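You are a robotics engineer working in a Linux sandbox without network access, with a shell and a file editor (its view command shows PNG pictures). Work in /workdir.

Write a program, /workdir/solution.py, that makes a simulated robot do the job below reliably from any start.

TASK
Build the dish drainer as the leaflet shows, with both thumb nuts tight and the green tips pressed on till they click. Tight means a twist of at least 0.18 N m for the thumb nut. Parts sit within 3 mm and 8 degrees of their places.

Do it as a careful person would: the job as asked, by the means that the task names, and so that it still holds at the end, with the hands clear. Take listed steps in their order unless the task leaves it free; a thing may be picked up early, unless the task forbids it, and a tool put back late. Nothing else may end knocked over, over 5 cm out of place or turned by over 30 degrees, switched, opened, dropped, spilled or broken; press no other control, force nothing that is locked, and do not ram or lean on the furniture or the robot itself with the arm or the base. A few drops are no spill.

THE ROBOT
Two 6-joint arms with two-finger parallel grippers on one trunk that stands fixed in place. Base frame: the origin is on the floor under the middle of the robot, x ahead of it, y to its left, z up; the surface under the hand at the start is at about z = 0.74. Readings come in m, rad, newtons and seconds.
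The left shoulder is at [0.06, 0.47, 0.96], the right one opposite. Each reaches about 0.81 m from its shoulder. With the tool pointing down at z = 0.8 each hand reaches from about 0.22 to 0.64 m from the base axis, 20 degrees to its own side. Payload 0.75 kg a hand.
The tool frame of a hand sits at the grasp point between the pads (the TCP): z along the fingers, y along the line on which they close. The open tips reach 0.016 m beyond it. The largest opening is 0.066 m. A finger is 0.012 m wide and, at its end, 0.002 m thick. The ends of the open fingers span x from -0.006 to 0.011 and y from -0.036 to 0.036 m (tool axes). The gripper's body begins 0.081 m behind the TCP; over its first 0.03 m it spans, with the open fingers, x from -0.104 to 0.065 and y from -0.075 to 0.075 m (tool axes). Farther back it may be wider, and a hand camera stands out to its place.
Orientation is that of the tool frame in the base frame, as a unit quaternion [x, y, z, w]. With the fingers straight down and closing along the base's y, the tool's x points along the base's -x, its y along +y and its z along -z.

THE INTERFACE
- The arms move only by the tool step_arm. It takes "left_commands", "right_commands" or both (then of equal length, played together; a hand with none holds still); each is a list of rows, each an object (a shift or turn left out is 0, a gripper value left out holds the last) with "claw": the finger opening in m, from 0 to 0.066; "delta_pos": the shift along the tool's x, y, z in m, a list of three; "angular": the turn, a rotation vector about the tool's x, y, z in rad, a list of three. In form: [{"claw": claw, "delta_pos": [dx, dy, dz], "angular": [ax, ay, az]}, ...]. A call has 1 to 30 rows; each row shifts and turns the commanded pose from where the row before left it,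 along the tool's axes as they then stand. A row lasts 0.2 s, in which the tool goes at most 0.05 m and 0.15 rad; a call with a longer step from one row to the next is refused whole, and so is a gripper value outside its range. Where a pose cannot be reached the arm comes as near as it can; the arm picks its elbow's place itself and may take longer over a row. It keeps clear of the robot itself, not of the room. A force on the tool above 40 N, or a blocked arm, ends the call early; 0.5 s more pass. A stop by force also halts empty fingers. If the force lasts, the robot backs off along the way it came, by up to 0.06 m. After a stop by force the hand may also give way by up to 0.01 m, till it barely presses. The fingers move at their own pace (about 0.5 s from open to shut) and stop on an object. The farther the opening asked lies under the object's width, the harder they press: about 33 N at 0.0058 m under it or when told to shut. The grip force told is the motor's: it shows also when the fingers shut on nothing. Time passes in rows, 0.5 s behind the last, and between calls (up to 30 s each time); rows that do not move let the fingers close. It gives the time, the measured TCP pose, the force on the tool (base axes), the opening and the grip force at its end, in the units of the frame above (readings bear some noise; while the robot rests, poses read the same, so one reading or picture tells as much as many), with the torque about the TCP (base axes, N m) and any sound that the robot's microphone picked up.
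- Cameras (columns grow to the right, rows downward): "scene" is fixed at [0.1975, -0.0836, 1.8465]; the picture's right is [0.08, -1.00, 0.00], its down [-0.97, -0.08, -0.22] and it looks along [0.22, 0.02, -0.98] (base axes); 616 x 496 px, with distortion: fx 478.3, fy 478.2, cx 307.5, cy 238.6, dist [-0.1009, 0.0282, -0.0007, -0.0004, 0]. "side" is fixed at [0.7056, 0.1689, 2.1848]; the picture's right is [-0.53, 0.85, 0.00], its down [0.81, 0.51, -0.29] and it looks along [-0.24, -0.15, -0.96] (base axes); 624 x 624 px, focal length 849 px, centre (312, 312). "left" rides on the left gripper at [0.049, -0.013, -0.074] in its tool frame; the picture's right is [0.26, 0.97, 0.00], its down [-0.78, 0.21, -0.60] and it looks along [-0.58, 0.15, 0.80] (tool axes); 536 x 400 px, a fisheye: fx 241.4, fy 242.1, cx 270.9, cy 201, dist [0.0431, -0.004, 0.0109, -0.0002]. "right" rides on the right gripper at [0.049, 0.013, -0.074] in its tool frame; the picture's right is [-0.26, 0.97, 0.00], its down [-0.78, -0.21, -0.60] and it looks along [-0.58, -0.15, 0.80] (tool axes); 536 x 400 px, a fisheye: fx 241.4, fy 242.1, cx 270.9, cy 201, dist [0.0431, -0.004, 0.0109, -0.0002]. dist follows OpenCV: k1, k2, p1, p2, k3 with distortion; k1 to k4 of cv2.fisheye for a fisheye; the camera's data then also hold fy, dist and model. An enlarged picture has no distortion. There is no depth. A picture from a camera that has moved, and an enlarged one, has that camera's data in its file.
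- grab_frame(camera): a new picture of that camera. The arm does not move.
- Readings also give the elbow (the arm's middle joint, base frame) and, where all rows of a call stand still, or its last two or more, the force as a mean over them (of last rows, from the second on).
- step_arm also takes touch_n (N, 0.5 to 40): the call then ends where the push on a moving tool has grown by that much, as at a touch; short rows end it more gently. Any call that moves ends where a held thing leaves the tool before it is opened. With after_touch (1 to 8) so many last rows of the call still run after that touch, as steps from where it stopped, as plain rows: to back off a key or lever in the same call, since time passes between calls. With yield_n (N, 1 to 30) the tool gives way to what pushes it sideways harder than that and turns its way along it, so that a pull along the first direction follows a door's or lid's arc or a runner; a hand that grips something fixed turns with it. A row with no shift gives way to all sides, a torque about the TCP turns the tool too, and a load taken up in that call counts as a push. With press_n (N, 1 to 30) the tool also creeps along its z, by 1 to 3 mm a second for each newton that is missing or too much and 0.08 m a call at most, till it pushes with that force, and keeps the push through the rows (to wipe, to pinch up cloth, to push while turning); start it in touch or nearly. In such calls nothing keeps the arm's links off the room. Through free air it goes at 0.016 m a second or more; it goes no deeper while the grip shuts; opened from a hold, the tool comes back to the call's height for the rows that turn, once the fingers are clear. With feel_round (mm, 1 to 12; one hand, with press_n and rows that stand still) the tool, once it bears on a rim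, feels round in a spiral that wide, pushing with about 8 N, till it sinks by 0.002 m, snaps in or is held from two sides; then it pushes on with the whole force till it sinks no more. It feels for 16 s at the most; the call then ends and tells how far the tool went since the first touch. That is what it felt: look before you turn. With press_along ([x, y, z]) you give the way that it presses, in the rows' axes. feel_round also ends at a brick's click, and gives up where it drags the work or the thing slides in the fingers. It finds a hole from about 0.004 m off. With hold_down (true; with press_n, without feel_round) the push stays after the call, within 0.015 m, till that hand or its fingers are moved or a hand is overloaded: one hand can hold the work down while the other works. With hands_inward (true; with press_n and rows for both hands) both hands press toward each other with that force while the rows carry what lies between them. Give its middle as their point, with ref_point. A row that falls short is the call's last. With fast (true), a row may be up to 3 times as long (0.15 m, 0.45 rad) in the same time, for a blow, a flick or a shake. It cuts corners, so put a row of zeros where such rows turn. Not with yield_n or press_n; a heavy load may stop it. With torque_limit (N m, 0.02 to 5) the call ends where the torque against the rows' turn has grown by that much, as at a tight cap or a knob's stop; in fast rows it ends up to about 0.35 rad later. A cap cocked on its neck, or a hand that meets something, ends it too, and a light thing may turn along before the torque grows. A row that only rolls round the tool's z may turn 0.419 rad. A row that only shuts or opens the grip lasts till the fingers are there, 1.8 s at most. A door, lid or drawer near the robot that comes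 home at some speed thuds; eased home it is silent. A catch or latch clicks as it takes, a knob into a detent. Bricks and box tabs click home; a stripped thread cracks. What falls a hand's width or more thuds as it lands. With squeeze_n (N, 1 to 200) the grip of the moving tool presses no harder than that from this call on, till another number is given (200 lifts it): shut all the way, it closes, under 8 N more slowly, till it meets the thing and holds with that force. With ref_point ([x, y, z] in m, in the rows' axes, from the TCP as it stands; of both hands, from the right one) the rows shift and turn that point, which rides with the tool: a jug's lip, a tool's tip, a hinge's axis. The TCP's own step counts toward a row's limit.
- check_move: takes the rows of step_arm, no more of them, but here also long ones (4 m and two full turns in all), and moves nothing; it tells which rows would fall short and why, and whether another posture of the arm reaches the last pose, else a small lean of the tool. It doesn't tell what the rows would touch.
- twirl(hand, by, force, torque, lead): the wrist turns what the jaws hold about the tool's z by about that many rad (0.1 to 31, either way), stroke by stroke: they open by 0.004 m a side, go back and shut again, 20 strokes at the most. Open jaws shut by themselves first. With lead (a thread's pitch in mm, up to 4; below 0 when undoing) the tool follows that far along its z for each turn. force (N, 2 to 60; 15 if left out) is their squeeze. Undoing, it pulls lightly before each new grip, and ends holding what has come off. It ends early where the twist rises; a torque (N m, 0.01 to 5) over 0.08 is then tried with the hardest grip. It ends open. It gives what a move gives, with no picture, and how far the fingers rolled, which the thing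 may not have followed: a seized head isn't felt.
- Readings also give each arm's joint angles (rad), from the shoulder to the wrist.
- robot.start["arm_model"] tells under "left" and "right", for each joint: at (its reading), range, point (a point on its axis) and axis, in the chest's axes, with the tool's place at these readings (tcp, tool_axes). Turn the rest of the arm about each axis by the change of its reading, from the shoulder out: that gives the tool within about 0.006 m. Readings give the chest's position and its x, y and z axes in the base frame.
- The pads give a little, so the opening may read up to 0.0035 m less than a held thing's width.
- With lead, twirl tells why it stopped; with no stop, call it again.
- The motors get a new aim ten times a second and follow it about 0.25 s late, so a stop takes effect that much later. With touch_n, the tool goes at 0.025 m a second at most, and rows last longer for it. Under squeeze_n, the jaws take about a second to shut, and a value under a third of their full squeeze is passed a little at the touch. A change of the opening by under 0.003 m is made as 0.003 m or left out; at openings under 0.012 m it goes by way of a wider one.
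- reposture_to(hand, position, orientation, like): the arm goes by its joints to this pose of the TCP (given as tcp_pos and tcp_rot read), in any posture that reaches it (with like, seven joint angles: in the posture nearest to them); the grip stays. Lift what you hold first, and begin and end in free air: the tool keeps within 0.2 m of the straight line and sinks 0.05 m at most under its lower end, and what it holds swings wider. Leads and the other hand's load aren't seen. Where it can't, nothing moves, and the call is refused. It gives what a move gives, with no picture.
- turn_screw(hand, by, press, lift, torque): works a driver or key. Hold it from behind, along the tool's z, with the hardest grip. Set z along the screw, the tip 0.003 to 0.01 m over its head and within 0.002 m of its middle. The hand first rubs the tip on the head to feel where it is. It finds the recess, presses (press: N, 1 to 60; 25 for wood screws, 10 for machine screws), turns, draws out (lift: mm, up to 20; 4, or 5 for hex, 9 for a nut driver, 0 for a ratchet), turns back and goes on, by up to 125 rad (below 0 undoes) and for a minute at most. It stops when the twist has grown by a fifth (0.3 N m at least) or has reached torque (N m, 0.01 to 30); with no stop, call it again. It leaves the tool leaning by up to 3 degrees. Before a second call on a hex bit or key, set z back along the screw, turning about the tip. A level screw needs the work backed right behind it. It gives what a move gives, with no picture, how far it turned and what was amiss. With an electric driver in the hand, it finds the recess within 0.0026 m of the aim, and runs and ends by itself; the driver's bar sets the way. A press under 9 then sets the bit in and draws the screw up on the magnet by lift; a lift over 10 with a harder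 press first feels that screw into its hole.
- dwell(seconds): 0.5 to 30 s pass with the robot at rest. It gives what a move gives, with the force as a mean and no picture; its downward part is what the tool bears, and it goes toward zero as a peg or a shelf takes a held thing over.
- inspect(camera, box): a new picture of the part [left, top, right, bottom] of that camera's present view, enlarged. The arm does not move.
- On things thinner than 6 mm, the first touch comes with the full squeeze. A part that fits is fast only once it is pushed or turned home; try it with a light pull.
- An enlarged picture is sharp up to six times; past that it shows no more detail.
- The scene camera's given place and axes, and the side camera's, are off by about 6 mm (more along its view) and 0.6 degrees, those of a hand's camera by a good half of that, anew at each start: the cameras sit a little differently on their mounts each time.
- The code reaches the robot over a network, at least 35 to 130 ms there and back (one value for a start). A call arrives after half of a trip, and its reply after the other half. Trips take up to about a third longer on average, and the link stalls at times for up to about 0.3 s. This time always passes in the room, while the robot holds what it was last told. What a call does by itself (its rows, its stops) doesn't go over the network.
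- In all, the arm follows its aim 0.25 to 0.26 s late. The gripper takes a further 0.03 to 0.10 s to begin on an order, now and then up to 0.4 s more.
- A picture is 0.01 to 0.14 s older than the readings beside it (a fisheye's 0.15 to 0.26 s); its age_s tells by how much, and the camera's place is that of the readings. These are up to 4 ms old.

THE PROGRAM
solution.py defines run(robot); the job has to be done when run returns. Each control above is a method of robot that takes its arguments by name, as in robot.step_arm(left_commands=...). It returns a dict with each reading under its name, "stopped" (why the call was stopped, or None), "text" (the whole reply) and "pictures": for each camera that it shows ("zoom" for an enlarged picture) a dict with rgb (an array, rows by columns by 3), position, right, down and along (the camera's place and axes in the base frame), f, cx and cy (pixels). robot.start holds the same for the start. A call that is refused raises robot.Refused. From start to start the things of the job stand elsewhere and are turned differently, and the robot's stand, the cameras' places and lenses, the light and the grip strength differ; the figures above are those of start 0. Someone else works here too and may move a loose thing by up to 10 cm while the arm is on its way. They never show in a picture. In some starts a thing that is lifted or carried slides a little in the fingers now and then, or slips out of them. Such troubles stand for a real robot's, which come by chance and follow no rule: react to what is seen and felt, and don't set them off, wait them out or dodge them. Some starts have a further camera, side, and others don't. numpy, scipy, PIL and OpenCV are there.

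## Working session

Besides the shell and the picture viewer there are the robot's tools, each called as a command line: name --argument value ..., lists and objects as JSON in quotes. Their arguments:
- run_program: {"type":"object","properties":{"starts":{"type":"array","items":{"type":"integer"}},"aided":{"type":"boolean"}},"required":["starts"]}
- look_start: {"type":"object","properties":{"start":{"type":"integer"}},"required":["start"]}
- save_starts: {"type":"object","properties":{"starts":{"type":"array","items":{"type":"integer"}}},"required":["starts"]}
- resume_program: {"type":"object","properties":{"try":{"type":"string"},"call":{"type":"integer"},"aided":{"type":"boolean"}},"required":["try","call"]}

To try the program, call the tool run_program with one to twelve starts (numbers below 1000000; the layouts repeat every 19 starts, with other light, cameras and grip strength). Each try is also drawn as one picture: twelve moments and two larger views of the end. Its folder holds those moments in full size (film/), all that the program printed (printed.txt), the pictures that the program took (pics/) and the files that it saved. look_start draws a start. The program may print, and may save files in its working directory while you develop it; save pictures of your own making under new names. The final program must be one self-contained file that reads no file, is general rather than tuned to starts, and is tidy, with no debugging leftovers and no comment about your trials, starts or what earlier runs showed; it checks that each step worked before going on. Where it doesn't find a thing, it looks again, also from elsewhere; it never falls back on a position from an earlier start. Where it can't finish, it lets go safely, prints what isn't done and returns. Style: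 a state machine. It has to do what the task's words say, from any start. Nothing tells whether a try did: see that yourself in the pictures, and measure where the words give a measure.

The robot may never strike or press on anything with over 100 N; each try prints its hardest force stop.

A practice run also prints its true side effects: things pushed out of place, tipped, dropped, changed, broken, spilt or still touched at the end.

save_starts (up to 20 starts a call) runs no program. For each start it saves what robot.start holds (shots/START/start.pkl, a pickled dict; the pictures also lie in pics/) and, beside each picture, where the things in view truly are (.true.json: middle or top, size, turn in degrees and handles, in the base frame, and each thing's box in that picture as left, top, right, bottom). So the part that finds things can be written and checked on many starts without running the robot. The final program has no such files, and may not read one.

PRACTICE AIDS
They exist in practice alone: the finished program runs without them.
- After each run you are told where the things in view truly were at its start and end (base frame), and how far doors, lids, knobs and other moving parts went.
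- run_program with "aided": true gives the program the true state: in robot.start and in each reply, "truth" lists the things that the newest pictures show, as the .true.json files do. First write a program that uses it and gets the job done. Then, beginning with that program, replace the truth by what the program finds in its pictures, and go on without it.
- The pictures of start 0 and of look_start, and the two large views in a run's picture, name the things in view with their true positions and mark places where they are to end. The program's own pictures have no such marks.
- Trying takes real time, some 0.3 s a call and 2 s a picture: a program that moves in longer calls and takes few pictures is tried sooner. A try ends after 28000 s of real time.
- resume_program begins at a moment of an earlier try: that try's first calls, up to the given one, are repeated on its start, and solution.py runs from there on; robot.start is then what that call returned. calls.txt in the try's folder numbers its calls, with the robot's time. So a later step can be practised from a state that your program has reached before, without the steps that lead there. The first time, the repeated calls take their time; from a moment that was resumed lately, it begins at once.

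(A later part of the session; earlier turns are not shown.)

run_program --starts '[5,9,1,4,11,12,13,14,15,16,17,18]'

```text
start 5: the program ran to its end; ended at 1379 s after 867 calls; force stops 0; side effects: none; picture: runs/031_start5/film.png
truly, at the start (base frame, m): dish drainer base middle [0.45, 0.0, 0.752], turned -95.0 degrees; plate hoop middle [0.368, 0.415, 0.793], turned -90.0 degrees; plate hoop middle [0.368, 0.371, 0.793], turned -90.0 degrees; plate hoop middle [0.368, 0.327, 0.793], turned -90.0 degrees; plate hoop middle [0.368, 0.283, 0.793], turned -90.0 degrees; plate hoop middle [0.368, 0.239, 0.793], turned -90.0 degrees; bottle peg middle [0.333, -0.25, 0.801], turned -89.0 degrees; bottle peg middle [0.395, -0.25, 0.801], turned -89.0 degrees; bottle peg middle [0.457, -0.249, 0.801], turned -89.0 degrees; bottle peg middle [0.519, -0.248, 0.801], turned -89.0 degrees; rail post middle [0.53, -0.363, 0.818], turned -89.0 degrees; rail post middle [0.47, -0.364, 0.818], turned -89.0 degrees; cloth rail middle [0.431, -0.424, 0.774], turned 1.0 degrees; cutlery cup middle [0.508, 0.38, 0.8], turned -90.0 degrees; cup divider middle [0.505, 0.265, 0.795], turned 0.0 degrees; peg tip middle [0.324, -0.308, 0.771], turned -89.0 degrees
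truly, at the end (base frame, m): dish drainer base middle [0.449, 0.0, 0.752], turned -95.0 degrees; plate hoop middle [0.43, 0.147, 0.795], turned -94.0 degrees; plate hoop middle [0.427, 0.112, 0.795], turned -94.0 degrees; plate hoop middle [0.424, 0.077, 0.795], turned -94.0 degrees; plate hoop middle [0.421, 0.042, 0.795], turned -94.0 degrees; plate hoop middle [0.418, 0.007, 0.795], turned -95.0 degrees; bottle peg middle [0.356, -0.123, 0.803], turned -66.0 degrees; bottle peg middle [0.363, -0.043, 0.803], turned -63.0 degrees; bottle peg middle [0.423, -0.128, 0.803], turned -82.0 degrees; bottle peg middle [0.43, -0.049, 0.803], turned -81.0 degrees; rail post middle [0.53, -0.042, 0.82], turned -8.0 degrees; rail post middle [0.545, 0.143, 0.82], turned -97.0 degrees; cloth rail middle [0.538, 0.051, 0.878], turned 86.0 degrees; cutlery cup middle [0.504, -0.119, 0.787], turned -95.0 degrees; cup divider middle [0.504, -0.12, 0.802], turned -95.0 degrees; peg tip middle [0.356, -0.123, 0.859], turned -62.0 degrees
Setback in start_nut: the thumb nut did not find its stud
Setback in lean_in: the hoop did not find its hole

start 9: the program ran to its end; ended at 1210 s after 734 calls; force stops 0; side effects: none; picture: runs/031_start9/film.png
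truly, at the start (base frame, m): dish drainer base middle [0.416, 0.001, 0.752], turned -93.0 degrees; plate hoop middle [0.393, 0.428, 0.793], turned -98.0 degrees; plate hoop middle [0.387, 0.384, 0.793], turned -98.0 degrees; plate hoop middle [0.38, 0.34, 0.793], turned -98.0 degrees; plate hoop middle [0.374, 0.297, 0.793], turned -98.0 degrees; plate hoop middle [0.367, 0.253, 0.793], turned -98.0 degrees; bottle peg middle [0.311, -0.251, 0.801], turned -90.0 degrees; bottle peg middle [0.373, -0.251, 0.801], turned -90.0 degrees; bottle peg middle [0.435, -0.251, 0.801], turned -90.0 degrees; bottle peg middle [0.497, -0.251, 0.801], turned -90.0 degrees; rail post middle [0.506, -0.366, 0.818], turned -90.0 degrees; rail post middle [0.446, -0.366, 0.818], turned -90.0 degrees; cloth rail middle [0.406, -0.426, 0.774], turned 0.0 degrees; cutlery cup middle [0.527, 0.372, 0.8], turned -98.0 degrees; cup divider middle [0.507, 0.259, 0.795], turned -8.0 degrees; peg tip middle [0.301, -0.308, 0.771], turned -90.0 degrees
truly, at the end (base frame, m): dish drainer base middle [0.415, 0.0, 0.752], turned -93.0 degrees; plate hoop middle [0.391, 0.146, 0.795], turned -92.0 degrees; plate hoop middle [0.389, 0.111, 0.795], turned -92.0 degrees; plate hoop middle [0.387, 0.076, 0.795], turned -92.0 degrees; plate hoop middle [0.386, 0.041, 0.795], turned -93.0 degrees; plate hoop middle [0.384, 0.006, 0.795], turned -93.0 degrees; bottle peg middle [0.327, -0.126, 0.803], turned -79.0 degrees; bottle peg middle [0.331, -0.046, 0.803], turned -64.0 degrees; bottle peg middle [0.394, -0.129, 0.803], turned -79.0 degrees; bottle peg middle [0.398, -0.049, 0.803], turned -63.0 degrees; rail post middle [0.498, -0.039, 0.82], turned -6.0 degrees; rail post middle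 [0.506, 0.146, 0.82], turned -95.0 degrees; cloth rail middle [0.502, 0.054, 0.878], turned 88.0 degrees; cutlery cup middle [0.475, -0.119, 0.787], turned -93.0 degrees; cup divider middle [0.474, -0.119, 0.802], turned -93.0 degrees; peg tip middle [0.327, -0.126, 0.859], turned -63.0 degrees

start 1: the program ran to its end; ended at 529 s after 400 calls; force stops 0; side effects: none; picture: runs/031_start1/film.png
truly, at the start (base frame, m): dish drainer base middle [0.4, 0.015, 0.752], turned -92.0 degrees; plate hoop middle [0.368, 0.415, 0.793], turned -90.0 degrees; plate hoop middle [0.368, 0.371, 0.793], turned -90.0 degrees; plate hoop middle [0.368, 0.327, 0.793], turned -90.0 degrees; plate hoop middle [0.368, 0.283, 0.793], turned -90.0 degrees; plate hoop middle [0.368, 0.239, 0.793], turned -90.0 degrees; bottle peg middle [0.335, -0.248, 0.801], turned -90.0 degrees; bottle peg middle [0.397, -0.248, 0.801], turned -90.0 degrees; bottle peg middle [0.459, -0.248, 0.801], turned -90.0 degrees; bottle peg middle [0.521, -0.247, 0.801], turned -90.0 degrees; rail post middle [0.53, -0.362, 0.818], turned -90.0 degrees; rail post middle [0.47, -0.363, 0.818], turned -90.0 degrees; cloth rail middle [0.43, -0.423, 0.774], turned 0.0 degrees; cutlery cup middle [0.508, 0.38, 0.8], turned -90.0 degrees; cup divider middle [0.505, 0.265, 0.795], turned 0.0 degrees; peg tip middle [0.325, -0.305, 0.771], turned -90.0 degrees
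truly, at the end (base frame, m): dish drainer base middle [0.37, -0.019, 0.752], turned -97.0 degrees; plate hoop middle [0.368, 0.415, 0.793], turned -90.0 degrees; plate hoop middle [0.368, 0.371, 0.793], turned -90.0 degrees; plate hoop middle [0.368, 0.327, 0.793], turned -90.0 degrees; plate hoop middle [0.368, 0.283, 0.793], turned -90.0 degrees; plate hoop middle [0.368, 0.239, 0.793], turned -90.0 degrees; bottle peg middle [0.335, -0.248, 0.801], turned -90.0 degrees; bottle peg middle [0.397, -0.248, 0.801], turned -90.0 degrees; bottle peg middle [0.459, -0.248, 0.801], turned -90.0 degrees; bottle peg middle [0.521, -0.247, 0.801], turned -90.0 degrees; rail post middle [0.451, -0.063, 0.82], turned -7.0 degrees; rail post middle [0.472, 0.12, 0.82], turned -97.0 degrees; cloth rail middle [0.427, 0.127, 0.771], turned 82.0 degrees; cutlery cup middle [0.508, 0.38, 0.8], turned -90.0 degrees; cup divider middle [0.505, 0.265, 0.795], turned 0.0 degrees; peg tip middle [0.325, -0.305, 0.771], turned -90.0 degrees
Setback in check: the base is not to be seen
Setback in lower_in: the rail did not find its seat
Setback in lower_in: the rail did not find its seat
Setback in lower_in: the rail did not find its seat
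Setback in lower_in: the rail did not find its seat
Setback in lower_in: the rail did not find its seat
Setback in lower_in: the rail did not find its seat
Setback in lower_in: the rail did not find its seat

start 4: the program ran to its end; ended at 1212 s after 765 calls; force stops 0; side effects: none; picture: runs/031_start4/film.png
truly, at the start (base frame, m): dish drainer base middle [0.448, 0.014, 0.752], turned -93.0 degrees; plate hoop middle [0.383, 0.415, 0.793], turned -90.0 degrees; plate hoop middle [0.383, 0.371, 0.793], turned -90.0 degrees; plate hoop middle [0.383, 0.327, 0.793], turned -90.0 degrees; plate hoop middle [0.382, 0.283, 0.793], turned -90.0 degrees; plate hoop middle [0.382, 0.239, 0.793], turned -90.0 degrees; bottle peg middle [0.315, -0.242, 0.801], turned -88.0 degrees; bottle peg middle [0.377, -0.24, 0.801], turned -88.0 degrees; bottle peg middle [0.439, -0.238, 0.801], turned -88.0 degrees; bottle peg middle [0.501, -0.235, 0.801], turned -88.0 degrees; rail post middle [0.514, -0.35, 0.818], turned -88.0 degrees; rail post middle [0.454, -0.352, 0.818], turned -88.0 degrees; cloth rail middle [0.416, -0.414, 0.774], turned 2.0 degrees; cutlery cup middle [0.523, 0.38, 0.8], turned -90.0 degrees; cup divider middle [0.519, 0.265, 0.795], turned 0.0 degrees; peg tip middle [0.307, -0.3, 0.771], turned -88.0 degrees
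truly, at the end (base frame, m): dish drainer base middle [0.454, 0.009, 0.752], turned -95.0 degrees; plate hoop middle [0.436, 0.156, 0.795], turned -95.0 degrees; plate hoop middle [0.433, 0.121, 0.795], turned -95.0 degrees; plate hoop middle [0.43, 0.086, 0.795], turned -95.0 degrees; plate hoop middle [0.427, 0.051, 0.795], turned -95.0 degrees; plate hoop middle [0.424, 0.016, 0.795], turned -95.0 degrees; bottle peg middle [0.361, -0.114, 0.803], turned -82.0 degrees; bottle peg middle [0.368, -0.034, 0.803], turned -65.0 degrees; bottle peg middle [0.429, -0.12, 0.803], turned -82.0 degrees; bottle peg middle [0.435, -0.04, 0.803], turned -84.0 degrees; rail post middle [0.536, -0.034, 0.82], turned -8.0 degrees; rail post middle [0.552, 0.151, 0.82], turned -98.0 degrees; cloth rail middle [0.545, 0.059, 0.878], turned 85.0 degrees; cutlery cup middle [0.51, -0.112, 0.787], turned -95.0 degrees; cup divider middle [0.509, -0.112, 0.802], turned -96.0 degrees; peg tip middle [0.361, -0.114, 0.859], turned -66.0 degrees

start 11: the program ran to its end; ended at 1462 s after 930 calls; force stops 0; side effects: none; picture: runs/031_start11/film.png
truly, at the start (base frame, m): dish drainer base middle [0.456, -0.05, 0.752], turned -95.0 degrees; plate hoop middle [0.425, 0.376, 0.793], turned -93.0 degrees; plate hoop middle [0.423, 0.332, 0.793], turned -93.0 degrees; plate hoop middle [0.42, 0.288, 0.793], turned -93.0 degrees; plate hoop middle [0.418, 0.244, 0.793], turned -93.0 degrees; plate hoop middle [0.415, 0.2, 0.793], turned -93.0 degrees; bottle peg middle [0.365, -0.294, 0.801], turned -94.0 degrees; bottle peg middle [0.426, -0.298, 0.801], turned -94.0 degrees; bottle peg middle [0.488, -0.302, 0.801], turned -94.0 degrees; bottle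 peg middle [0.55, -0.306, 0.801], turned -94.0 degrees; rail post middle [0.552, -0.421, 0.818], turned -94.0 degrees; rail post middle [0.492, -0.417, 0.818], turned -94.0 degrees; cloth rail middle [0.448, -0.475, 0.774], turned -4.0 degrees; cutlery cup middle [0.563, 0.333, 0.8], turned -93.0 degrees; cup divider middle [0.554, 0.218, 0.795], turned -3.0 degrees; peg tip middle [0.351, -0.35, 0.771], turned -94.0 degrees
truly, at the end (base frame, m): dish drainer base middle [0.451, -0.049, 0.752], turned -96.0 degrees; plate hoop middle [0.435, 0.098, 0.795], turned -95.0 degrees; plate hoop middle [0.431, 0.063, 0.795], turned -95.0 degrees; plate hoop middle [0.428, 0.029, 0.795], turned -95.0 degrees; plate hoop middle [0.424, -0.006, 0.795], turned -96.0 degrees; plate hoop middle [0.421, -0.041, 0.795], turned -95.0 degrees; bottle peg middle [0.357, -0.17, 0.803], turned -84.0 degrees; bottle peg middle [0.364, -0.091, 0.803], turned -67.0 degrees; bottle peg middle [0.423, -0.177, 0.803], turned -84.0 degrees; bottle peg middle [0.431, -0.097, 0.803], turned -65.0 degrees; rail post middle [0.532, -0.092, 0.82], turned -9.0 degrees; rail post middle [0.55, 0.092, 0.82], turned -98.0 degrees; cloth rail middle [0.541, 0.0, 0.878], turned 84.0 degrees; cutlery cup middle [0.504, -0.17, 0.787], turned -96.0 degrees; cup divider middle [0.504, -0.171, 0.802], turned -96.0 degrees; peg tip middle [0.357, -0.17, 0.859], turned -78.0 degrees
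Setback in lean_in: the seat of the post lies beyond the hand
Setback in lean_in: the seat of the post lies beyond the hand
Setback in regrip_nut: the thumb nut is not to be seen on its stud
Setback in regrip_nut: the thumb nut is not to be seen on its stud
Setback in regrip_nut: the thumb nut is not to be seen on its stud
Setback in regrip_nut: the thumb nut is not to be seen on its stud
Setback in regrip_nut: the thumb nut is not to be seen on its stud
Setback in regrip_nut: the thumb nut is not to be seen on its stud

start 12: the program ran to its end; ended at 1298 s after 829 calls; force stops 0; side effects: none; picture: runs/031_start12/film.png
truly, at the start (base frame, m): dish drainer base middle [0.424, -0.002, 0.752], turned -96.0 degrees; plate hoop middle [0.368, 0.415, 0.793], turned -90.0 degrees; plate hoop middle [0.368, 0.371, 0.793], turned -90.0 degrees; plate hoop middle [0.368, 0.327, 0.793], turned -90.0 degrees; plate hoop middle [0.368, 0.283, 0.793], turned -90.0 degrees; plate hoop middle [0.368, 0.239, 0.793], turned -90.0 degrees; bottle peg middle [0.303, -0.245, 0.801], turned -90.0 degrees; bottle peg middle [0.365, -0.246, 0.801], turned -90.0 degrees; bottle peg middle [0.427, -0.246, 0.801], turned -90.0 degrees; bottle peg middle [0.489, -0.246, 0.801], turned -90.0 degrees; rail post middle [0.498, -0.361, 0.818], turned -90.0 degrees; rail post middle [0.438, -0.361, 0.818], turned -90.0 degrees; cloth rail middle [0.398, -0.421, 0.774], turned 0.0 degrees; cutlery cup middle [0.508, 0.38, 0.8], turned -90.0 degrees; cup divider middle [0.505, 0.265, 0.795], turned 0.0 degrees; peg tip middle [0.293, -0.302, 0.771], turned -90.0 degrees
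truly, at the end (base frame, m): dish drainer base middle [0.415, 0.001, 0.752], turned -95.0 degrees; plate hoop middle [0.397, 0.148, 0.795], turned -95.0 degrees; plate hoop middle [0.394, 0.113, 0.795], turned -95.0 degrees; plate hoop middle [0.391, 0.078, 0.795], turned -95.0 degrees; plate hoop middle [0.388, 0.043, 0.795], turned -95.0 degrees; plate hoop middle [0.385, 0.008, 0.795], turned -95.0 degrees; bottle peg middle [0.323, -0.121, 0.803], turned -82.0 degrees; bottle peg middle [0.329, -0.042, 0.803], turned -81.0 degrees; bottle peg middle [0.389, -0.127, 0.803], turned -67.0 degrees; bottle peg middle [0.396, -0.048, 0.803], turned -65.0 degrees; rail post middle [0.497, -0.042, 0.82], turned -7.0 degrees; rail post middle [0.513, 0.143, 0.82], turned -97.0 degrees; cloth rail middle [0.505, 0.051, 0.878], turned 85.0 degrees; cutlery cup middle [0.47, -0.12, 0.787], turned -95.0 degrees; cup divider middle [0.47, -0.12, 0.802], turned -96.0 degrees; peg tip middle [0.323, -0.122, 0.859], turned -79.0 degrees
Setback in lower_in: a pose lies beyond the right hand
Setback in lower_in: a pose lies beyond the right hand
Setback in lower_in: a pose lies beyond the right hand
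Setback in lower_in: a pose lies beyond the right hand
Setback in start_nut: the thumb nut did not find its stud
Setback in regrip_nut: the thumb nut is not to be seen on its stud
Setback in regrip_nut: the thumb nut is not to be seen on its stud

start 13: the program ran to its end; ended at 1296 s after 822 calls; force stops 0; side effects: none; picture: runs/031_start13/film.png
truly, at the start (base frame, m): dish drainer base middle [0.436, 0.008, 0.752], turned -93.0 degrees; plate hoop middle [0.368, 0.415, 0.793], turned -90.0 degrees; plate hoop middle [0.368, 0.371, 0.793], turned -90.0 degrees; plate hoop middle [0.368, 0.327, 0.793], turned -90.0 degrees; plate hoop middle [0.368, 0.283, 0.793], turned -90.0 degrees; plate hoop middle [0.368, 0.239, 0.793], turned -90.0 degrees; bottle peg middle [0.329, -0.238, 0.801], turned -97.0 degrees; bottle peg middle [0.391, -0.245, 0.801], turned -97.0 degrees; bottle peg middle [0.452, -0.253, 0.801], turned -97.0 degrees; bottle peg middle [0.514, -0.26, 0.801], turned -97.0 degrees; rail post middle [0.509, -0.375, 0.818], turned -97.0 degrees; rail post middle [0.45, -0.368, 0.818], turned -97.0 degrees; cloth rail middle [0.403, -0.423, 0.774], turned -7.0 degrees; cutlery cup middle [0.508, 0.38, 0.8], turned -90.0 degrees; cup divider middle [0.505, 0.265, 0.795], turned 0.0 degrees; peg tip middle [0.312, -0.294, 0.771], turned -97.0 degrees
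truly, at the end (base frame, m): dish drainer base middle [0.431, 0.011, 0.752], turned -92.0 degrees; plate hoop middle [0.406, 0.157, 0.795], turned -92.0 degrees; plate hoop middle [0.405, 0.122, 0.795], turned -92.0 degrees; plate hoop middle [0.403, 0.087, 0.795], turned -92.0 degrees; plate hoop middle [0.402, 0.052, 0.795], turned -92.0 degrees; plate hoop middle [0.401, 0.017, 0.795], turned -92.0 degrees; bottle peg middle [0.345, -0.116, 0.803], turned -94.0 degrees; bottle peg middle [0.348, -0.036, 0.803], turned -63.0 degrees; bottle peg middle [0.412, -0.118, 0.803], turned -80.0 degrees; bottle peg middle [0.415, -0.038, 0.803], turned -85.0 degrees; rail post middle [0.515, -0.027, 0.82], turned -5.0 degrees; rail post middle [0.521, 0.159, 0.82], turned -95.0 degrees; cloth rail middle [0.519, 0.067, 0.878], turned 88.0 degrees; cutlery cup middle [0.493, -0.106, 0.787], turned -92.0 degrees; cup divider middle [0.492, -0.106, 0.802], turned -93.0 degrees; peg tip middle [0.345, -0.116, 0.859], turned -94.0 degrees

start 14: the program ran to its end; ended at 1023 s after 553 calls; force stops 0; side effects: none; picture: runs/031_start14/film.png
truly, at the start (base frame, m): dish drainer base middle [0.481, 0.002, 0.752], turned -97.0 degrees; plate hoop middle [0.476, 0.426, 0.793], turned -92.0 degrees; plate hoop middle [0.474, 0.382, 0.793], turned -92.0 degrees; plate hoop middle [0.473, 0.338, 0.793], turned -92.0 degrees; plate hoop middle [0.471, 0.294, 0.793], turned -92.0 degrees; plate hoop middle [0.47, 0.25, 0.793], turned -92.0 degrees; bottle peg middle [0.438, -0.239, 0.801], turned -89.0 degrees; bottle peg middle [0.5, -0.237, 0.801], turned -89.0 degrees; bottle peg middle [0.562, -0.236, 0.801], turned -89.0 degrees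; bottle peg middle [0.624, -0.234, 0.801], turned -89.0 degrees; rail post middle [0.636, -0.349, 0.818], turned -89.0 degrees; rail post middle [0.576, -0.35, 0.818], turned -89.0 degrees; cloth rail middle [0.538, -0.411, 0.774], turned 1.0 degrees; cutlery cup middle [0.615, 0.386, 0.8], turned -92.0 degrees; cup divider middle [0.608, 0.271, 0.795], turned -2.0 degrees; peg tip middle [0.43, -0.296, 0.771], turned -89.0 degrees
truly, at the end (base frame, m): dish drainer base middle [0.361, -0.001, 0.752], turned -103.0 degrees; plate hoop middle [0.476, 0.426, 0.793], turned -92.0 degrees; plate hoop middle [0.474, 0.382, 0.793], turned -92.0 degrees; plate hoop middle [0.473, 0.341, 0.793], turned -92.0 degrees; plate hoop middle [0.34, 0.045, 0.795], turned -103.0 degrees; plate hoop middle [0.333, 0.01, 0.795], turned -103.0 degrees; bottle peg middle [0.438, -0.239, 0.801], turned -89.0 degrees; bottle peg middle [0.5, -0.237, 0.801], turned -89.0 degrees; bottle peg middle [0.562, -0.236, 0.801], turned -89.0 degrees; bottle peg middle [0.624, -0.234, 0.801], turned -89.0 degrees; rail post middle [0.436, -0.054, 0.82], turned -16.0 degrees; rail post middle [0.477, 0.127, 0.82], turned -106.0 degrees; cloth rail middle [0.457, 0.037, 0.878], turned 77.0 degrees; cutlery cup middle [0.401, -0.127, 0.787], turned -102.0 degrees; cup divider middle [0.401, -0.127, 0.802], turned -102.0 degrees; peg tip middle [0.43, -0.296, 0.771], turned -89.0 degrees
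Setback in regrip_nut: the fingers missed the thumb nut
Setback in start_nut: the thumb nut did not find its stud
Setback in fetch: stopped in row 9 (left hand): the held thing left the tool; the commanded pose is now the measured one
Setback in search: the hoop is nowhere to be seen

start 15: the program ran to its end; ended at 1634 s after 1018 calls; force stops 0; side effects: none; picture: runs/031_start15/film.png
truly, at the start (base frame, m): dish drainer base middle [0.517, -0.037, 0.752], turned -88.0 degrees; plate hoop middle [0.418, 0.365, 0.793], turned -90.0 degrees; plate hoop middle [0.418, 0.321, 0.793], turned -90.0 degrees; plate hoop middle [0.418, 0.277, 0.793], turned -90.0 degrees; plate hoop middle [0.418, 0.233, 0.793], turned -90.0 degrees; plate hoop middle [0.418, 0.189, 0.793], turned -90.0 degrees; bottle peg middle [0.374, -0.288, 0.801], turned -88.0 degrees; bottle peg middle [0.436, -0.286, 0.801], turned -88.0 degrees; bottle peg middle [0.498, -0.284, 0.801], turned -88.0 degrees; bottle peg middle [0.56, -0.282, 0.801], turned -88.0 degrees; rail post middle [0.572, -0.397, 0.818], turned -88.0 degrees; rail post middle [0.512, -0.399, 0.818], turned -88.0 degrees; cloth rail middle [0.474, -0.46, 0.774], turned 2.0 degrees; cutlery cup middle [0.558, 0.33, 0.8], turned -90.0 degrees; cup divider middle [0.555, 0.215, 0.795], turned 0.0 degrees; peg tip middle [0.365, -0.345, 0.771], turned -88.0 degrees
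truly, at the end (base frame, m): dish drainer base middle [0.516, -0.039, 0.752], turned -87.0 degrees; plate hoop middle [0.479, 0.105, 0.795], turned -87.0 degrees; plate hoop middle [0.481, 0.07, 0.795], turned -87.0 degrees; plate hoop middle [0.482, 0.035, 0.795], turned -87.0 degrees; plate hoop middle [0.484, 0.0, 0.795], turned -87.0 degrees; plate hoop middle [0.485, -0.035, 0.795], turned -87.0 degrees; bottle peg middle [0.44, -0.172, 0.803], turned -88.0 degrees; bottle peg middle [0.437, -0.092, 0.803], turned -75.0 degrees; bottle peg middle [0.507, -0.169, 0.803], turned -89.0 degrees; bottle peg middle [0.504, -0.089, 0.803], turned -56.0 degrees; rail post middle [0.603, -0.07, 0.82], turned 0.0 degrees; rail post middle [0.594, 0.115, 0.82], turned -90.0 degrees; cloth rail middle [0.599, 0.023, 0.878], turned 93.0 degrees; cutlery cup middle [0.586, -0.15, 0.787], turned -88.0 degrees; cup divider middle [0.586, -0.15, 0.802], turned -88.0 degrees; peg tip middle [0.44, -0.172, 0.858], turned -75.0 degrees
Setback in lean_in: the hoop did not find its hole
Setback in lean_in: the hoop did not find its hole

start 16: the program ran to its end; ended at 1273 s after 775 calls; force stops 0; side effects: none; picture: runs/031_start16/film.png
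truly, at the start (base frame, m): dish drainer base middle [0.402, 0.003, 0.752], turned -97.0 degrees; plate hoop middle [0.368, 0.415, 0.793], turned -90.0 degrees; plate hoop middle [0.368, 0.371, 0.793], turned -90.0 degrees; plate hoop middle [0.368, 0.327, 0.793], turned -90.0 degrees; plate hoop middle [0.368, 0.283, 0.793], turned -90.0 degrees; plate hoop middle [0.368, 0.239, 0.793], turned -90.0 degrees; bottle peg middle [0.328, -0.24, 0.801], turned -90.0 degrees; bottle peg middle [0.39, -0.24, 0.801], turned -90.0 degrees; bottle peg middle [0.452, -0.239, 0.801], turned -90.0 degrees; bottle peg middle [0.514, -0.239, 0.801], turned -90.0 degrees; rail post middle [0.524, -0.354, 0.818], turned -90.0 degrees; rail post middle [0.464, -0.354, 0.818], turned -90.0 degrees; cloth rail middle [0.425, -0.414, 0.774], turned 0.0 degrees; cutlery cup middle [0.508, 0.38, 0.8], turned -90.0 degrees; cup divider middle [0.505, 0.265, 0.795], turned 0.0 degrees; peg tip middle [0.319, -0.297, 0.771], turned -90.0 degrees
truly, at the end (base frame, m): dish drainer base middle [0.4, 0.004, 0.752], turned -97.0 degrees; plate hoop middle [0.388, 0.149, 0.795], turned -97.0 degrees; plate hoop middle [0.383, 0.117, 0.795], turned -97.0 degrees; plate hoop middle [0.379, 0.083, 0.795], turned -97.0 degrees; plate hoop middle [0.375, 0.048, 0.795], turned -97.0 degrees; plate hoop middle [0.371, 0.013, 0.795], turned -97.0 degrees; bottle peg middle [0.303, -0.114, 0.803], turned -82.0 degrees; bottle peg middle [0.313, -0.035, 0.803], turned -67.0 degrees; bottle peg middle [0.37, -0.123, 0.803], turned -68.0 degrees; bottle peg middle [0.379, -0.043, 0.803], turned -69.0 degrees; rail post middle [0.48, -0.041, 0.82], turned -10.0 degrees; rail post middle [0.503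, 0.143, 0.82], turned -99.0 degrees; cloth rail middle [0.492, 0.052, 0.878], turned 83.0 degrees; cutlery cup middle [0.451, -0.118, 0.787], turned -97.0 degrees; cup divider middle [0.45, -0.118, 0.802], turned -98.0 degrees; peg tip middle [0.303, -0.114, 0.859], turned -66.0 degrees
Setback in fetch: the tip is not where it was

start 17: the program ran to its end; ended at 615 s after 390 calls; force stops 0; side effects: none; picture: runs/031_start17/film.png
truly, at the start (base frame, m): dish drainer base middle [0.415, -0.054, 0.752], turned -89.0 degrees; plate hoop middle [0.38, 0.361, 0.793], turned -91.0 degrees; plate hoop middle [0.38, 0.317, 0.793], turned -91.0 degrees; plate hoop middle [0.379, 0.273, 0.793], turned -91.0 degrees; plate hoop middle [0.378, 0.229, 0.793], turned -91.0 degrees; plate hoop middle [0.377, 0.185, 0.793], turned -91.0 degrees; bottle peg middle [0.323, -0.313, 0.801], turned -82.0 degrees; bottle peg middle [0.384, -0.304, 0.801], turned -82.0 degrees; bottle peg middle [0.445, -0.295, 0.801], turned -82.0 degrees; bottle peg middle [0.507, -0.286, 0.801], turned -82.0 degrees; rail post middle [0.532, -0.399, 0.818], turned -82.0 degrees; rail post middle [0.473, -0.407, 0.818], turned -82.0 degrees; cloth rail middle [0.442, -0.473, 0.774], turned 8.0 degrees; cutlery cup middle [0.52, 0.324, 0.8], turned -91.0 degrees; cup divider middle [0.515, 0.209, 0.795], turned -1.0 degrees; peg tip middle [0.321, -0.371, 0.771], turned -82.0 degrees
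truly, at the end (base frame, m): dish drainer base middle [0.361, -0.029, 0.752], turned -91.0 degrees; plate hoop middle [0.38, 0.361, 0.793], turned -91.0 degrees; plate hoop middle [0.38, 0.317, 0.793], turned -91.0 degrees; plate hoop middle [0.379, 0.273, 0.793], turned -91.0 degrees; plate hoop middle [0.378, 0.229, 0.793], turned -91.0 degrees; plate hoop middle [0.377, 0.185, 0.793], turned -91.0 degrees; bottle peg middle [0.323, -0.313, 0.801], turned -82.0 degrees; bottle peg middle [0.384, -0.304, 0.801], turned -82.0 degrees; bottle peg middle [0.445, -0.295, 0.801], turned -82.0 degrees; bottle peg middle [0.507, -0.286, 0.801], turned -82.0 degrees; rail post middle [0.532, -0.399, 0.818], turned -82.0 degrees; rail post middle [0.274, 0.18, 0.813], turned -85.0 degrees; cloth rail middle [0.442, -0.473, 0.774], turned 8.0 degrees; cutlery cup middle [0.52, 0.324, 0.8], turned -91.0 degrees; cup divider middle [0.515, 0.209, 0.795], turned -1.0 degrees; peg tip middle [0.321, -0.371, 0.771], turned -82.0 degrees
Setback in lean_in: the post did not find its hole
Setback in lean_in: the post did not find its hole
Setback in lean_in: the post did not find its hole
Setback in lean_in: the post did not find its hole
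Setback in lean_in: the seat of the post lies beyond the hand
Setback in lean_in: the seat of the post lies beyond the hand
Setback in lean_in: the base is not to be seen
Setback in lean_in: the base is not to be seen

start 18: the program ran to its end; ended at 1764 s after 1117 calls; force stops 0; side effects: none; picture: runs/031_start18/film.png
truly, at the start (base frame, m): dish drainer base middle [0.5, -0.042, 0.752], turned -98.0 degrees; plate hoop middle [0.428, 0.369, 0.793], turned -92.0 degrees; plate hoop middle [0.427, 0.325, 0.793], turned -92.0 degrees; plate hoop middle [0.426, 0.281, 0.793], turned -92.0 degrees; plate hoop middle [0.425, 0.237, 0.793], turned -92.0 degrees; plate hoop middle [0.423, 0.193, 0.793], turned -92.0 degrees; bottle peg middle [0.388, -0.295, 0.801], turned -91.0 degrees; bottle peg middle [0.45, -0.295, 0.801], turned -91.0 degrees; bottle peg middle [0.512, -0.296, 0.801], turned -91.0 degrees; bottle peg middle [0.574, -0.297, 0.801], turned -91.0 degrees; rail post middle [0.582, -0.412, 0.818], turned -91.0 degrees; rail post middle [0.522, -0.411, 0.818], turned -91.0 degrees; cloth rail middle [0.481, -0.471, 0.774], turned -1.0 degrees; cutlery cup middle [0.567, 0.33, 0.8], turned -92.0 degrees; cup divider middle [0.561, 0.216, 0.795], turned -2.0 degrees; peg tip middle [0.378, -0.352, 0.771], turned -91.0 degrees
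truly, at the end (base frame, m): dish drainer base middle [0.498, -0.035, 0.752], turned -97.0 degrees; plate hoop middle [0.485, 0.112, 0.795], turned -96.0 degrees; plate hoop middle [0.481, 0.077, 0.795], turned -96.0 degrees; plate hoop middle [0.477, 0.043, 0.795], turned -96.0 degrees; plate hoop middle [0.472, 0.008, 0.795], turned -97.0 degrees; plate hoop middle [0.468, -0.027, 0.795], turned -97.0 degrees; bottle peg middle [0.402, -0.155, 0.803], turned -70.0 degrees; bottle peg middle [0.411, -0.076, 0.803], turned -67.0 degrees; bottle peg middle [0.468, -0.162, 0.803], turned -84.0 degrees; bottle peg middle [0.477, -0.083, 0.803], turned -50.0 degrees; rail post middle [0.579, -0.08, 0.82], turned -10.0 degrees; rail post middle [0.6, 0.104, 0.82], turned -99.0 degrees; cloth rail middle [0.59, 0.012, 0.878], turned 83.0 degrees; cutlery cup middle [0.55, -0.157, 0.787], turned -97.0 degrees; cup divider middle [0.549, -0.157, 0.802], turned -97.0 degrees; peg tip middle [0.402, -0.155, 0.858], turned -68.0 degrees
Setback in lean_in: the hoop did not find its hole
Setback in lean_in: the hoop did not find its hole
Setback in lean_in: the hoop did not find its hole
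Setback in lean_in: the hoop did not find its hole
Setback in lean_in: the hoop did not find its hole
```

```bash
cd /workdir; ls; ls src dev; wc -l src/*.py; cat solution.py; cat dev/build.sh; ls runs | tail -20
```

```text
dev
pics
runs
shots
solution.py
src
start0
dev:
__pycache__
a1.pkl
a1.py
a2.py
a3.py
a4.py
build.sh
cam.py
d9.py
dbg.py
dims.py
exp.py
fr.py
fr2.py
fr3.py
k1.py
kin0.py
layouts.pkl
lib.py
mont.py
o.sh
o1.py
o2.py
ov.py
s1.py
s2.py
s3.py
s4.py
s5.py
s6.py
s7.py
se.py
src_030
st.py
t1.py
t2.py
t3.py
t4.py
tip1.py
tip2.py
v0.py

src:
a_geom.py
b_shapes.py
c_parts.py
d_view.py
e_world.py
f_arm.py
g_kinds.py
h_job.py
   95 src/a_geom.py
  127 src/b_shapes.py
   64 src/c_parts.py
  160 src/d_view.py
  196 src/e_world.py
  254 src/f_arm.py
  171 src/g_kinds.py
  587 src/h_job.py
 1654 total
import sys; sys.path.insert(0,'/workdir/dev')
from dbg import *
def run(robot):
    d=Dev(robot); d.guard(d.go)
#!/bin/bash
cd /workdir; cat src/*.py > dev/lib.py; python3 -c "import sys,time; sys.path.insert(0,'dev'); t=time.time(); import lib; print('built',len(open('dev/lib.py').read().splitlines()),'lines, import %.1fs'%(time.time()-t))"
030_start10
030_start2
030_start3
030_start5
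030_start6
030_start7
030_start8
030_start9
031_start1
031_start11
031_start12
031_start13
031_start14
031_start15
031_start16
031_start17
031_start18
031_start4
031_start5
031_start9
```

```bash
cd /workdir; cat src/a_geom.py src/b_shapes.py src/c_parts.py
```

```text
import itertools

import cv2
import numpy as np
from scipy.spatial import ConvexHull
from scipy.spatial.transform import Rotation

# ---------------------------------------------------------------- geometry

MM = 1e-3
DEG = np.pi / 180
UP = np.array([0., 0., 1.])


def rot(v):
    return Rotation.from_rotvec(v).as_matrix()


def rotvec(R):
    return Rotation.from_matrix(R).as_rotvec()


def Rx(a):
    c, s = np.cos(a), np.sin(a)
    return np.array([[1, 0, 0], [0, c, -s], [0, s, c]])


def Ry(a):
    c, s = np.cos(a), np.sin(a)
    return np.array([[c, 0, s], [0, 1, 0], [-s, 0, c]])


def Rz(a):
    c, s = np.cos(a), np.sin(a)
    return np.array([[c, -s, 0], [s, c, 0], [0, 0, 1]])


def pose(p=(0, 0, 0), R=None):
    T = np.eye(4)
    T[:3, 3] = p
    if R is not None:
        T[:3, :3] = R
    return T


def mm(x=0., y=0., z=0., R=None):
    """A pose whose shift is given in millimetres."""
    return pose(np.array([x, y, z]) * MM, R)


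def inv(T):
    return pose(-T[:3, :3].T @ T[:3, 3], T[:3, :3].T)


def at(T, points):
    return np.asarray(points, float) @ T[:3, :3].T + T[:3, 3]


def norm(v):
    return np.linalg.norm(v, axis=-1)


def unit(v):
    return v / np.maximum(norm(v), 1e-12)[..., None]


def yaw_of(T):
    return np.arctan2(T[1, 0], T[0, 0])


def wrap(angle, period=2 * np.pi):
    return (angle + period / 2) % period - period / 2


def twisted(T, twist, about):
    """T shifted by twist[:3] and turned by twist[3:] about a point."""
    return pose(about + twist[:3], rot(twist[3:])) @ pose(-about) @ T


def twist_between(A, B, about):
    D = B @ inv(A)
    return np.r_[at(D, about) - about, rotvec(D[:3, :3])]


def blend(A, B, share):
    return twisted(A, share * twist_between(A, B, A[:3, 3]), A[:3, 3])


def line(A, B, pace):
    """Poses from A to B, no farther apart than the pace."""
    twist = twist_between(A, B, A[:3, 3])
    count = int(max(norm(twist[:3]), .25 * norm(twist[3:])) / pace) + 1
    return [blend(A, B, (k + 1) / count) for k in range(count)]


# ---------------------------------------------------------------- shapes (mm)

# Colours as (log red/green, log blue/green).
WOOD, TEAL, GREEN, GREY = (.25, -.45), (-.17, -.05), (-.42, -.46), (.02, -.02)
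SMOOTH, CREASE, RIM = 0, 1, 2


class Shape:
    """A body's visible edges (points with their faces' normals), its convex pieces and points on those."""

    def __init__(self, edges=np.zeros((0, 16)), hulls=(), skin=np.zeros((0, 3))):
        self.edges, self.hulls, self.skin = edges, list(hulls), skin

    def __add__(self, other):
        return Shape(np.vstack([self.edges, other.edges]), self.hulls + other.hulls,
                     np.vstack([self.skin, other.skin]))

    def moved(self, T):
        edges = self.edges.copy()
        edges[:, :12] = (edges[:, :12].reshape(-1, 3) @ T[:3, :3].T).reshape(-1, 12)
        edges[:, :3] += T[:3, 3]
        return Shape(edges, [hull @ inv(T) for hull in self.hulls], at(T, self.skin))

    def showing(self, keep):
        return Shape(self.edges[keep], self.hulls, self.skin)

    def middle(self):
        return (self.skin.min(0) + self.skin.max(0)) / 2

    def distance(self, points):
        """No more than the distance from each point to the shape."""
        return np.min([(planes[:, :3] @ points.T + planes[:, 3:]).max(0) for planes in self.hulls], 0)


def join(shapes):
    return sum(shapes, Shape())


def disc(radius, z, n=36):
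    a = np.arange(n) * 2 * np.pi / n
    return np.stack([radius * np.cos(a), radius * np.sin(a), np.full(n, z)], 1)


def oblong(width, depth, radius, z, n=4):
    ring = []
    for k, (sx, sy) in enumerate([(1, 1), (-1, 1), (-1, -1), (1, -1)]):
        for a in (k + np.linspace(0, 1, n if radius else 1)) * np.pi / 2:
            ring.append([sx * (width / 2 - radius) + radius * np.cos(a),
                         sy * (depth / 2 - radius) + radius * np.sin(a), z])
    return np.array(ring)


def edge_points(starts, ends, faces_a, faces_b, colour, step, kind=None):
    rows = []
    for a, b, na, nb in zip(*(np.reshape(x, (-1, 3)) for x in (starts, ends, faces_a, faces_b))):
        length = norm(b - a)
        count = max(1, round(length / step))
        sort = kind or (CREASE if na @ nb < .5 else SMOOTH)
        for t in (np.arange(count) + .5) / count:
            rows.append(np.r_[(a + t * (b - a)) * MM, unit(b - a), na, nb, sort,
                              min(1., length / count / step), colour])
    return np.array(rows)


def solid(points):
    """A convex piece that only hides things or stands in the way."""
    hull = ConvexHull(np.reshape(points, (-1, 3)) * MM)
    corners = hull.points[hull.simplices]
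    shares = np.linspace(0, 1, int(np.ptp(hull.points, axis=0).max() / (8 * MM)) + 2)[:, None, None, None]
    skin = (shares * corners + (1 - shares) * np.roll(corners, 1, 1)).reshape(-1, 3)
    skin = skin[np.unique(np.floor(skin / (7 * MM)), axis=0, return_index=True)[1]]
    return Shape(hulls=[np.unique(hull.equations.round(6), axis=0)], skin=np.vstack([hull.points, skin]))


def block(width, depth, low, high):
    return solid([oblong(width, depth, 0, low), oblong(width, depth, 0, high)])


def loft(rings, colour, step=3., convex=True):
    """The skin over a stack of rings, closed at both ends."""
    rings = np.array(rings, float)
    ahead = np.roll(rings, -1, 1)
    sides = unit(np.cross(ahead[1:] - rings[:-1], rings[1:] - ahead[:-1]))
    caps = [np.tile(unit(np.cross(r, np.roll(r, -1, 0)).sum(0)), (1, len(r), 1)) for r in rings[[0, -1]]]
    faces = np.concatenate([-caps[0], sides, caps[1]])
    edges = np.vstack([edge_points(rings[:-1], rings[1:], np.roll(sides, 1, 1), sides, colour, step),
                       edge_points(rings, ahead, faces[:-1], faces[1:], colour, step)])
    stride = max(1, rings.shape[1] // 12)
    return Shape(edges) + (solid(rings[:, ::stride]) if convex else Shape())


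def lathe(profile, colour, step=3.):
    return loft([disc(r, z) for r, z in profile], colour, step)


def bevelled(width, depth, low, high, radius, colour, step=3.):
    insets = [(.9, low), (.3, low + .3 * radius), (0, low + radius),
              (0, high - radius), (.3, high - .3 * radius), (.9, high)]
    rings = [oblong(width - 2 * k * radius, depth - 2 * k * radius, (1 - k) * radius, z) for k, z in insets]
    return loft(rings, colour, step, convex=False) + block(width - radius / 2, depth - radius / 2, low, high)


def rim(ring, hole, colour, step=3.):
    """The border of a lit top face, round a hole or round the outside."""
    ahead = np.roll(ring, -1, 0)
    wall = unit(np.cross(ahead - ring, UP)) * (-1 if hole else 1)
    return Shape(edge_points(ring, ahead, np.tile(UP, (len(ring), 1)), wall, colour, step, RIM))


def pierces(hulls, eye, points, margin):
    """Which of the sight lines from the eye to the points pass through a convex piece."""
    hit = np.zeros(len(points), bool)
    for planes in hulls:
        start = planes[:, :3] @ eye + planes[:, 3] - margin
        rate = (points - eye) @ planes[:, :3].T
        t = -start / np.where(np.abs(rate) < 1e-12, 1e-12, rate)
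        enter = np.where(rate < 0, t, 0).max(1)
        leave = np.where(rate >= 0, t, 1).min(1)
        hit |= np.maximum(enter, 0) < np.minimum(leave, 1)
    return hit


def gap(a, b, T):
    """No more than the distance between two shapes, with b at the pose T in a's frame."""
    return min(a.distance(at(T, b.skin)).min(), b.distance(at(inv(T), a.skin)).min())


# The boards' frames lie in their top faces: x to the robot's right, y away from it.
POST_HOLES = {'left': (-150, 85), 'right': (35, 85)}
HOOP_PLACES = [(u, -30) for u in (-5, -40, -75, -110, -145)]
PEG_HOLES = [(50, -15), (130, -15), (50, -82), (130, -82)]
POCKET = (115, 66)


def make_base():
    holes = [disc(4.55, 0, 16) + (u, v + side, 0) for u, v in HOOP_PLACES for side in (-45, 45)]
    holes += [disc(7.3, 0, 20) + (*place, 0) for place in PEG_HOLES]
    holes += [oblong(14.6, 14.6, 0, 0) + (*place, 0) for place in POST_HOLES.values()]
    return (join(rim(ring, True, WOOD, 2.5) for ring in holes)
            + rim(oblong(77, 57, 0, 0) + (*POCKET, 0), True, WOOD, 6)
            + rim(oblong(340, 220, 12, 0), False, WOOD, 9) + block(336, 216, -25, -1))


def make_tray(width=230, depth=270, r=12):
    return loft([oblong(width, depth, r, z) for z in (-20, 0)], TEAL, 8, convex=False) + block(width - 4, depth - 4, -20, -1)


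def make_peg(r=7, shoulder=100, rs=4., top=112):
    return lathe([(r, 0), (r, shoulder)], WOOD, 4) + lathe([(rs, shoulder), (rs, top)], WOOD)


def make_post(w=14, bevel=1., shoulder=125, rs=3, top=146):
    return bevelled(w, w, 0, shoulder, bevel, WOOD, 4) + lathe([(rs, shoulder), (rs, top)], GREY)


def make_rail(length=215, w=24, h=12, r=5.5, hole=4.1):
    return (loft([oblong(length, w, r, 0), oblong(length, w, r, h)], WOOD, 5)
            + join(rim(disc(hole, h, 16) + (x, 0, 0), True, WOOD, 1.5) for x in (-92.5, 92.5)))


def make_nut(r=14, h=18, rt=12.2, hs=16.2):
    return lathe([(r, 0), (r, hs), (rt, h)], GREY)


def make_tip():
    return lathe([(10.45, 0), (10.5, 12.7), (9.5, 19), (5, 23)], GREEN, 2)


def make_cup(w=75.8, d=55.8, h=80, wall=2.8, r=.6):
    outside = loft([oblong(w, d, r, 0), oblong(w, d, r, h)], GREEN, 5)
    return outside + rim(oblong(w - 2 * wall, d - 2 * wall, 0, h), True, GREEN, 5)


def make_divider(w=48.6, t=4, h=87, tw=36, tt=12, tl=86.5, top=100, bevel=2.5):
    return loft([oblong(t, w, 0, 0), oblong(t, w, 0, h)], GREY, 4) + bevelled(tt, tw, tl, top, bevel, GREY)


def make_hoop(r=4, half=45, bar=88.3, bend=18, sw=12, sl=44, sh=16, bevel=2.6):
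    arc = np.linspace(0, np.pi / 2, 6)
    path = [(-half, 0, 0)] + [(bend * (1 - np.cos(a)) - half, bar - bend * (1 - np.sin(a)), a) for a in arc]
    path.append((-sl / 2, bar, np.pi / 2))
    tube = loft([disc(r, 0, 24) @ Rx(-a).T + (0, y, z) for y, z, a in path], GREY, 4, convex=False)
    tube += block(1.6 * r, 1.6 * r, 0, bar - bend).moved(mm(y=-half))
    tube += solid([(x, y, z) for x in (-r, r) for y, z, _ in path[1:]])
    return tube + tube.moved(mm(R=Rz(np.pi))) + bevelled(sw, sl, bar - sh / 2, bar + sh / 2, bevel, GREEN)


BASE, TRAY, PEG, POST, RAIL = make_base(), make_tray(), make_peg(), make_post(), make_rail()
NUT, TIP, CUP, DIVIDER, HOOP = make_nut(), make_tip(), make_cup(), make_divider(), make_hoop()
```

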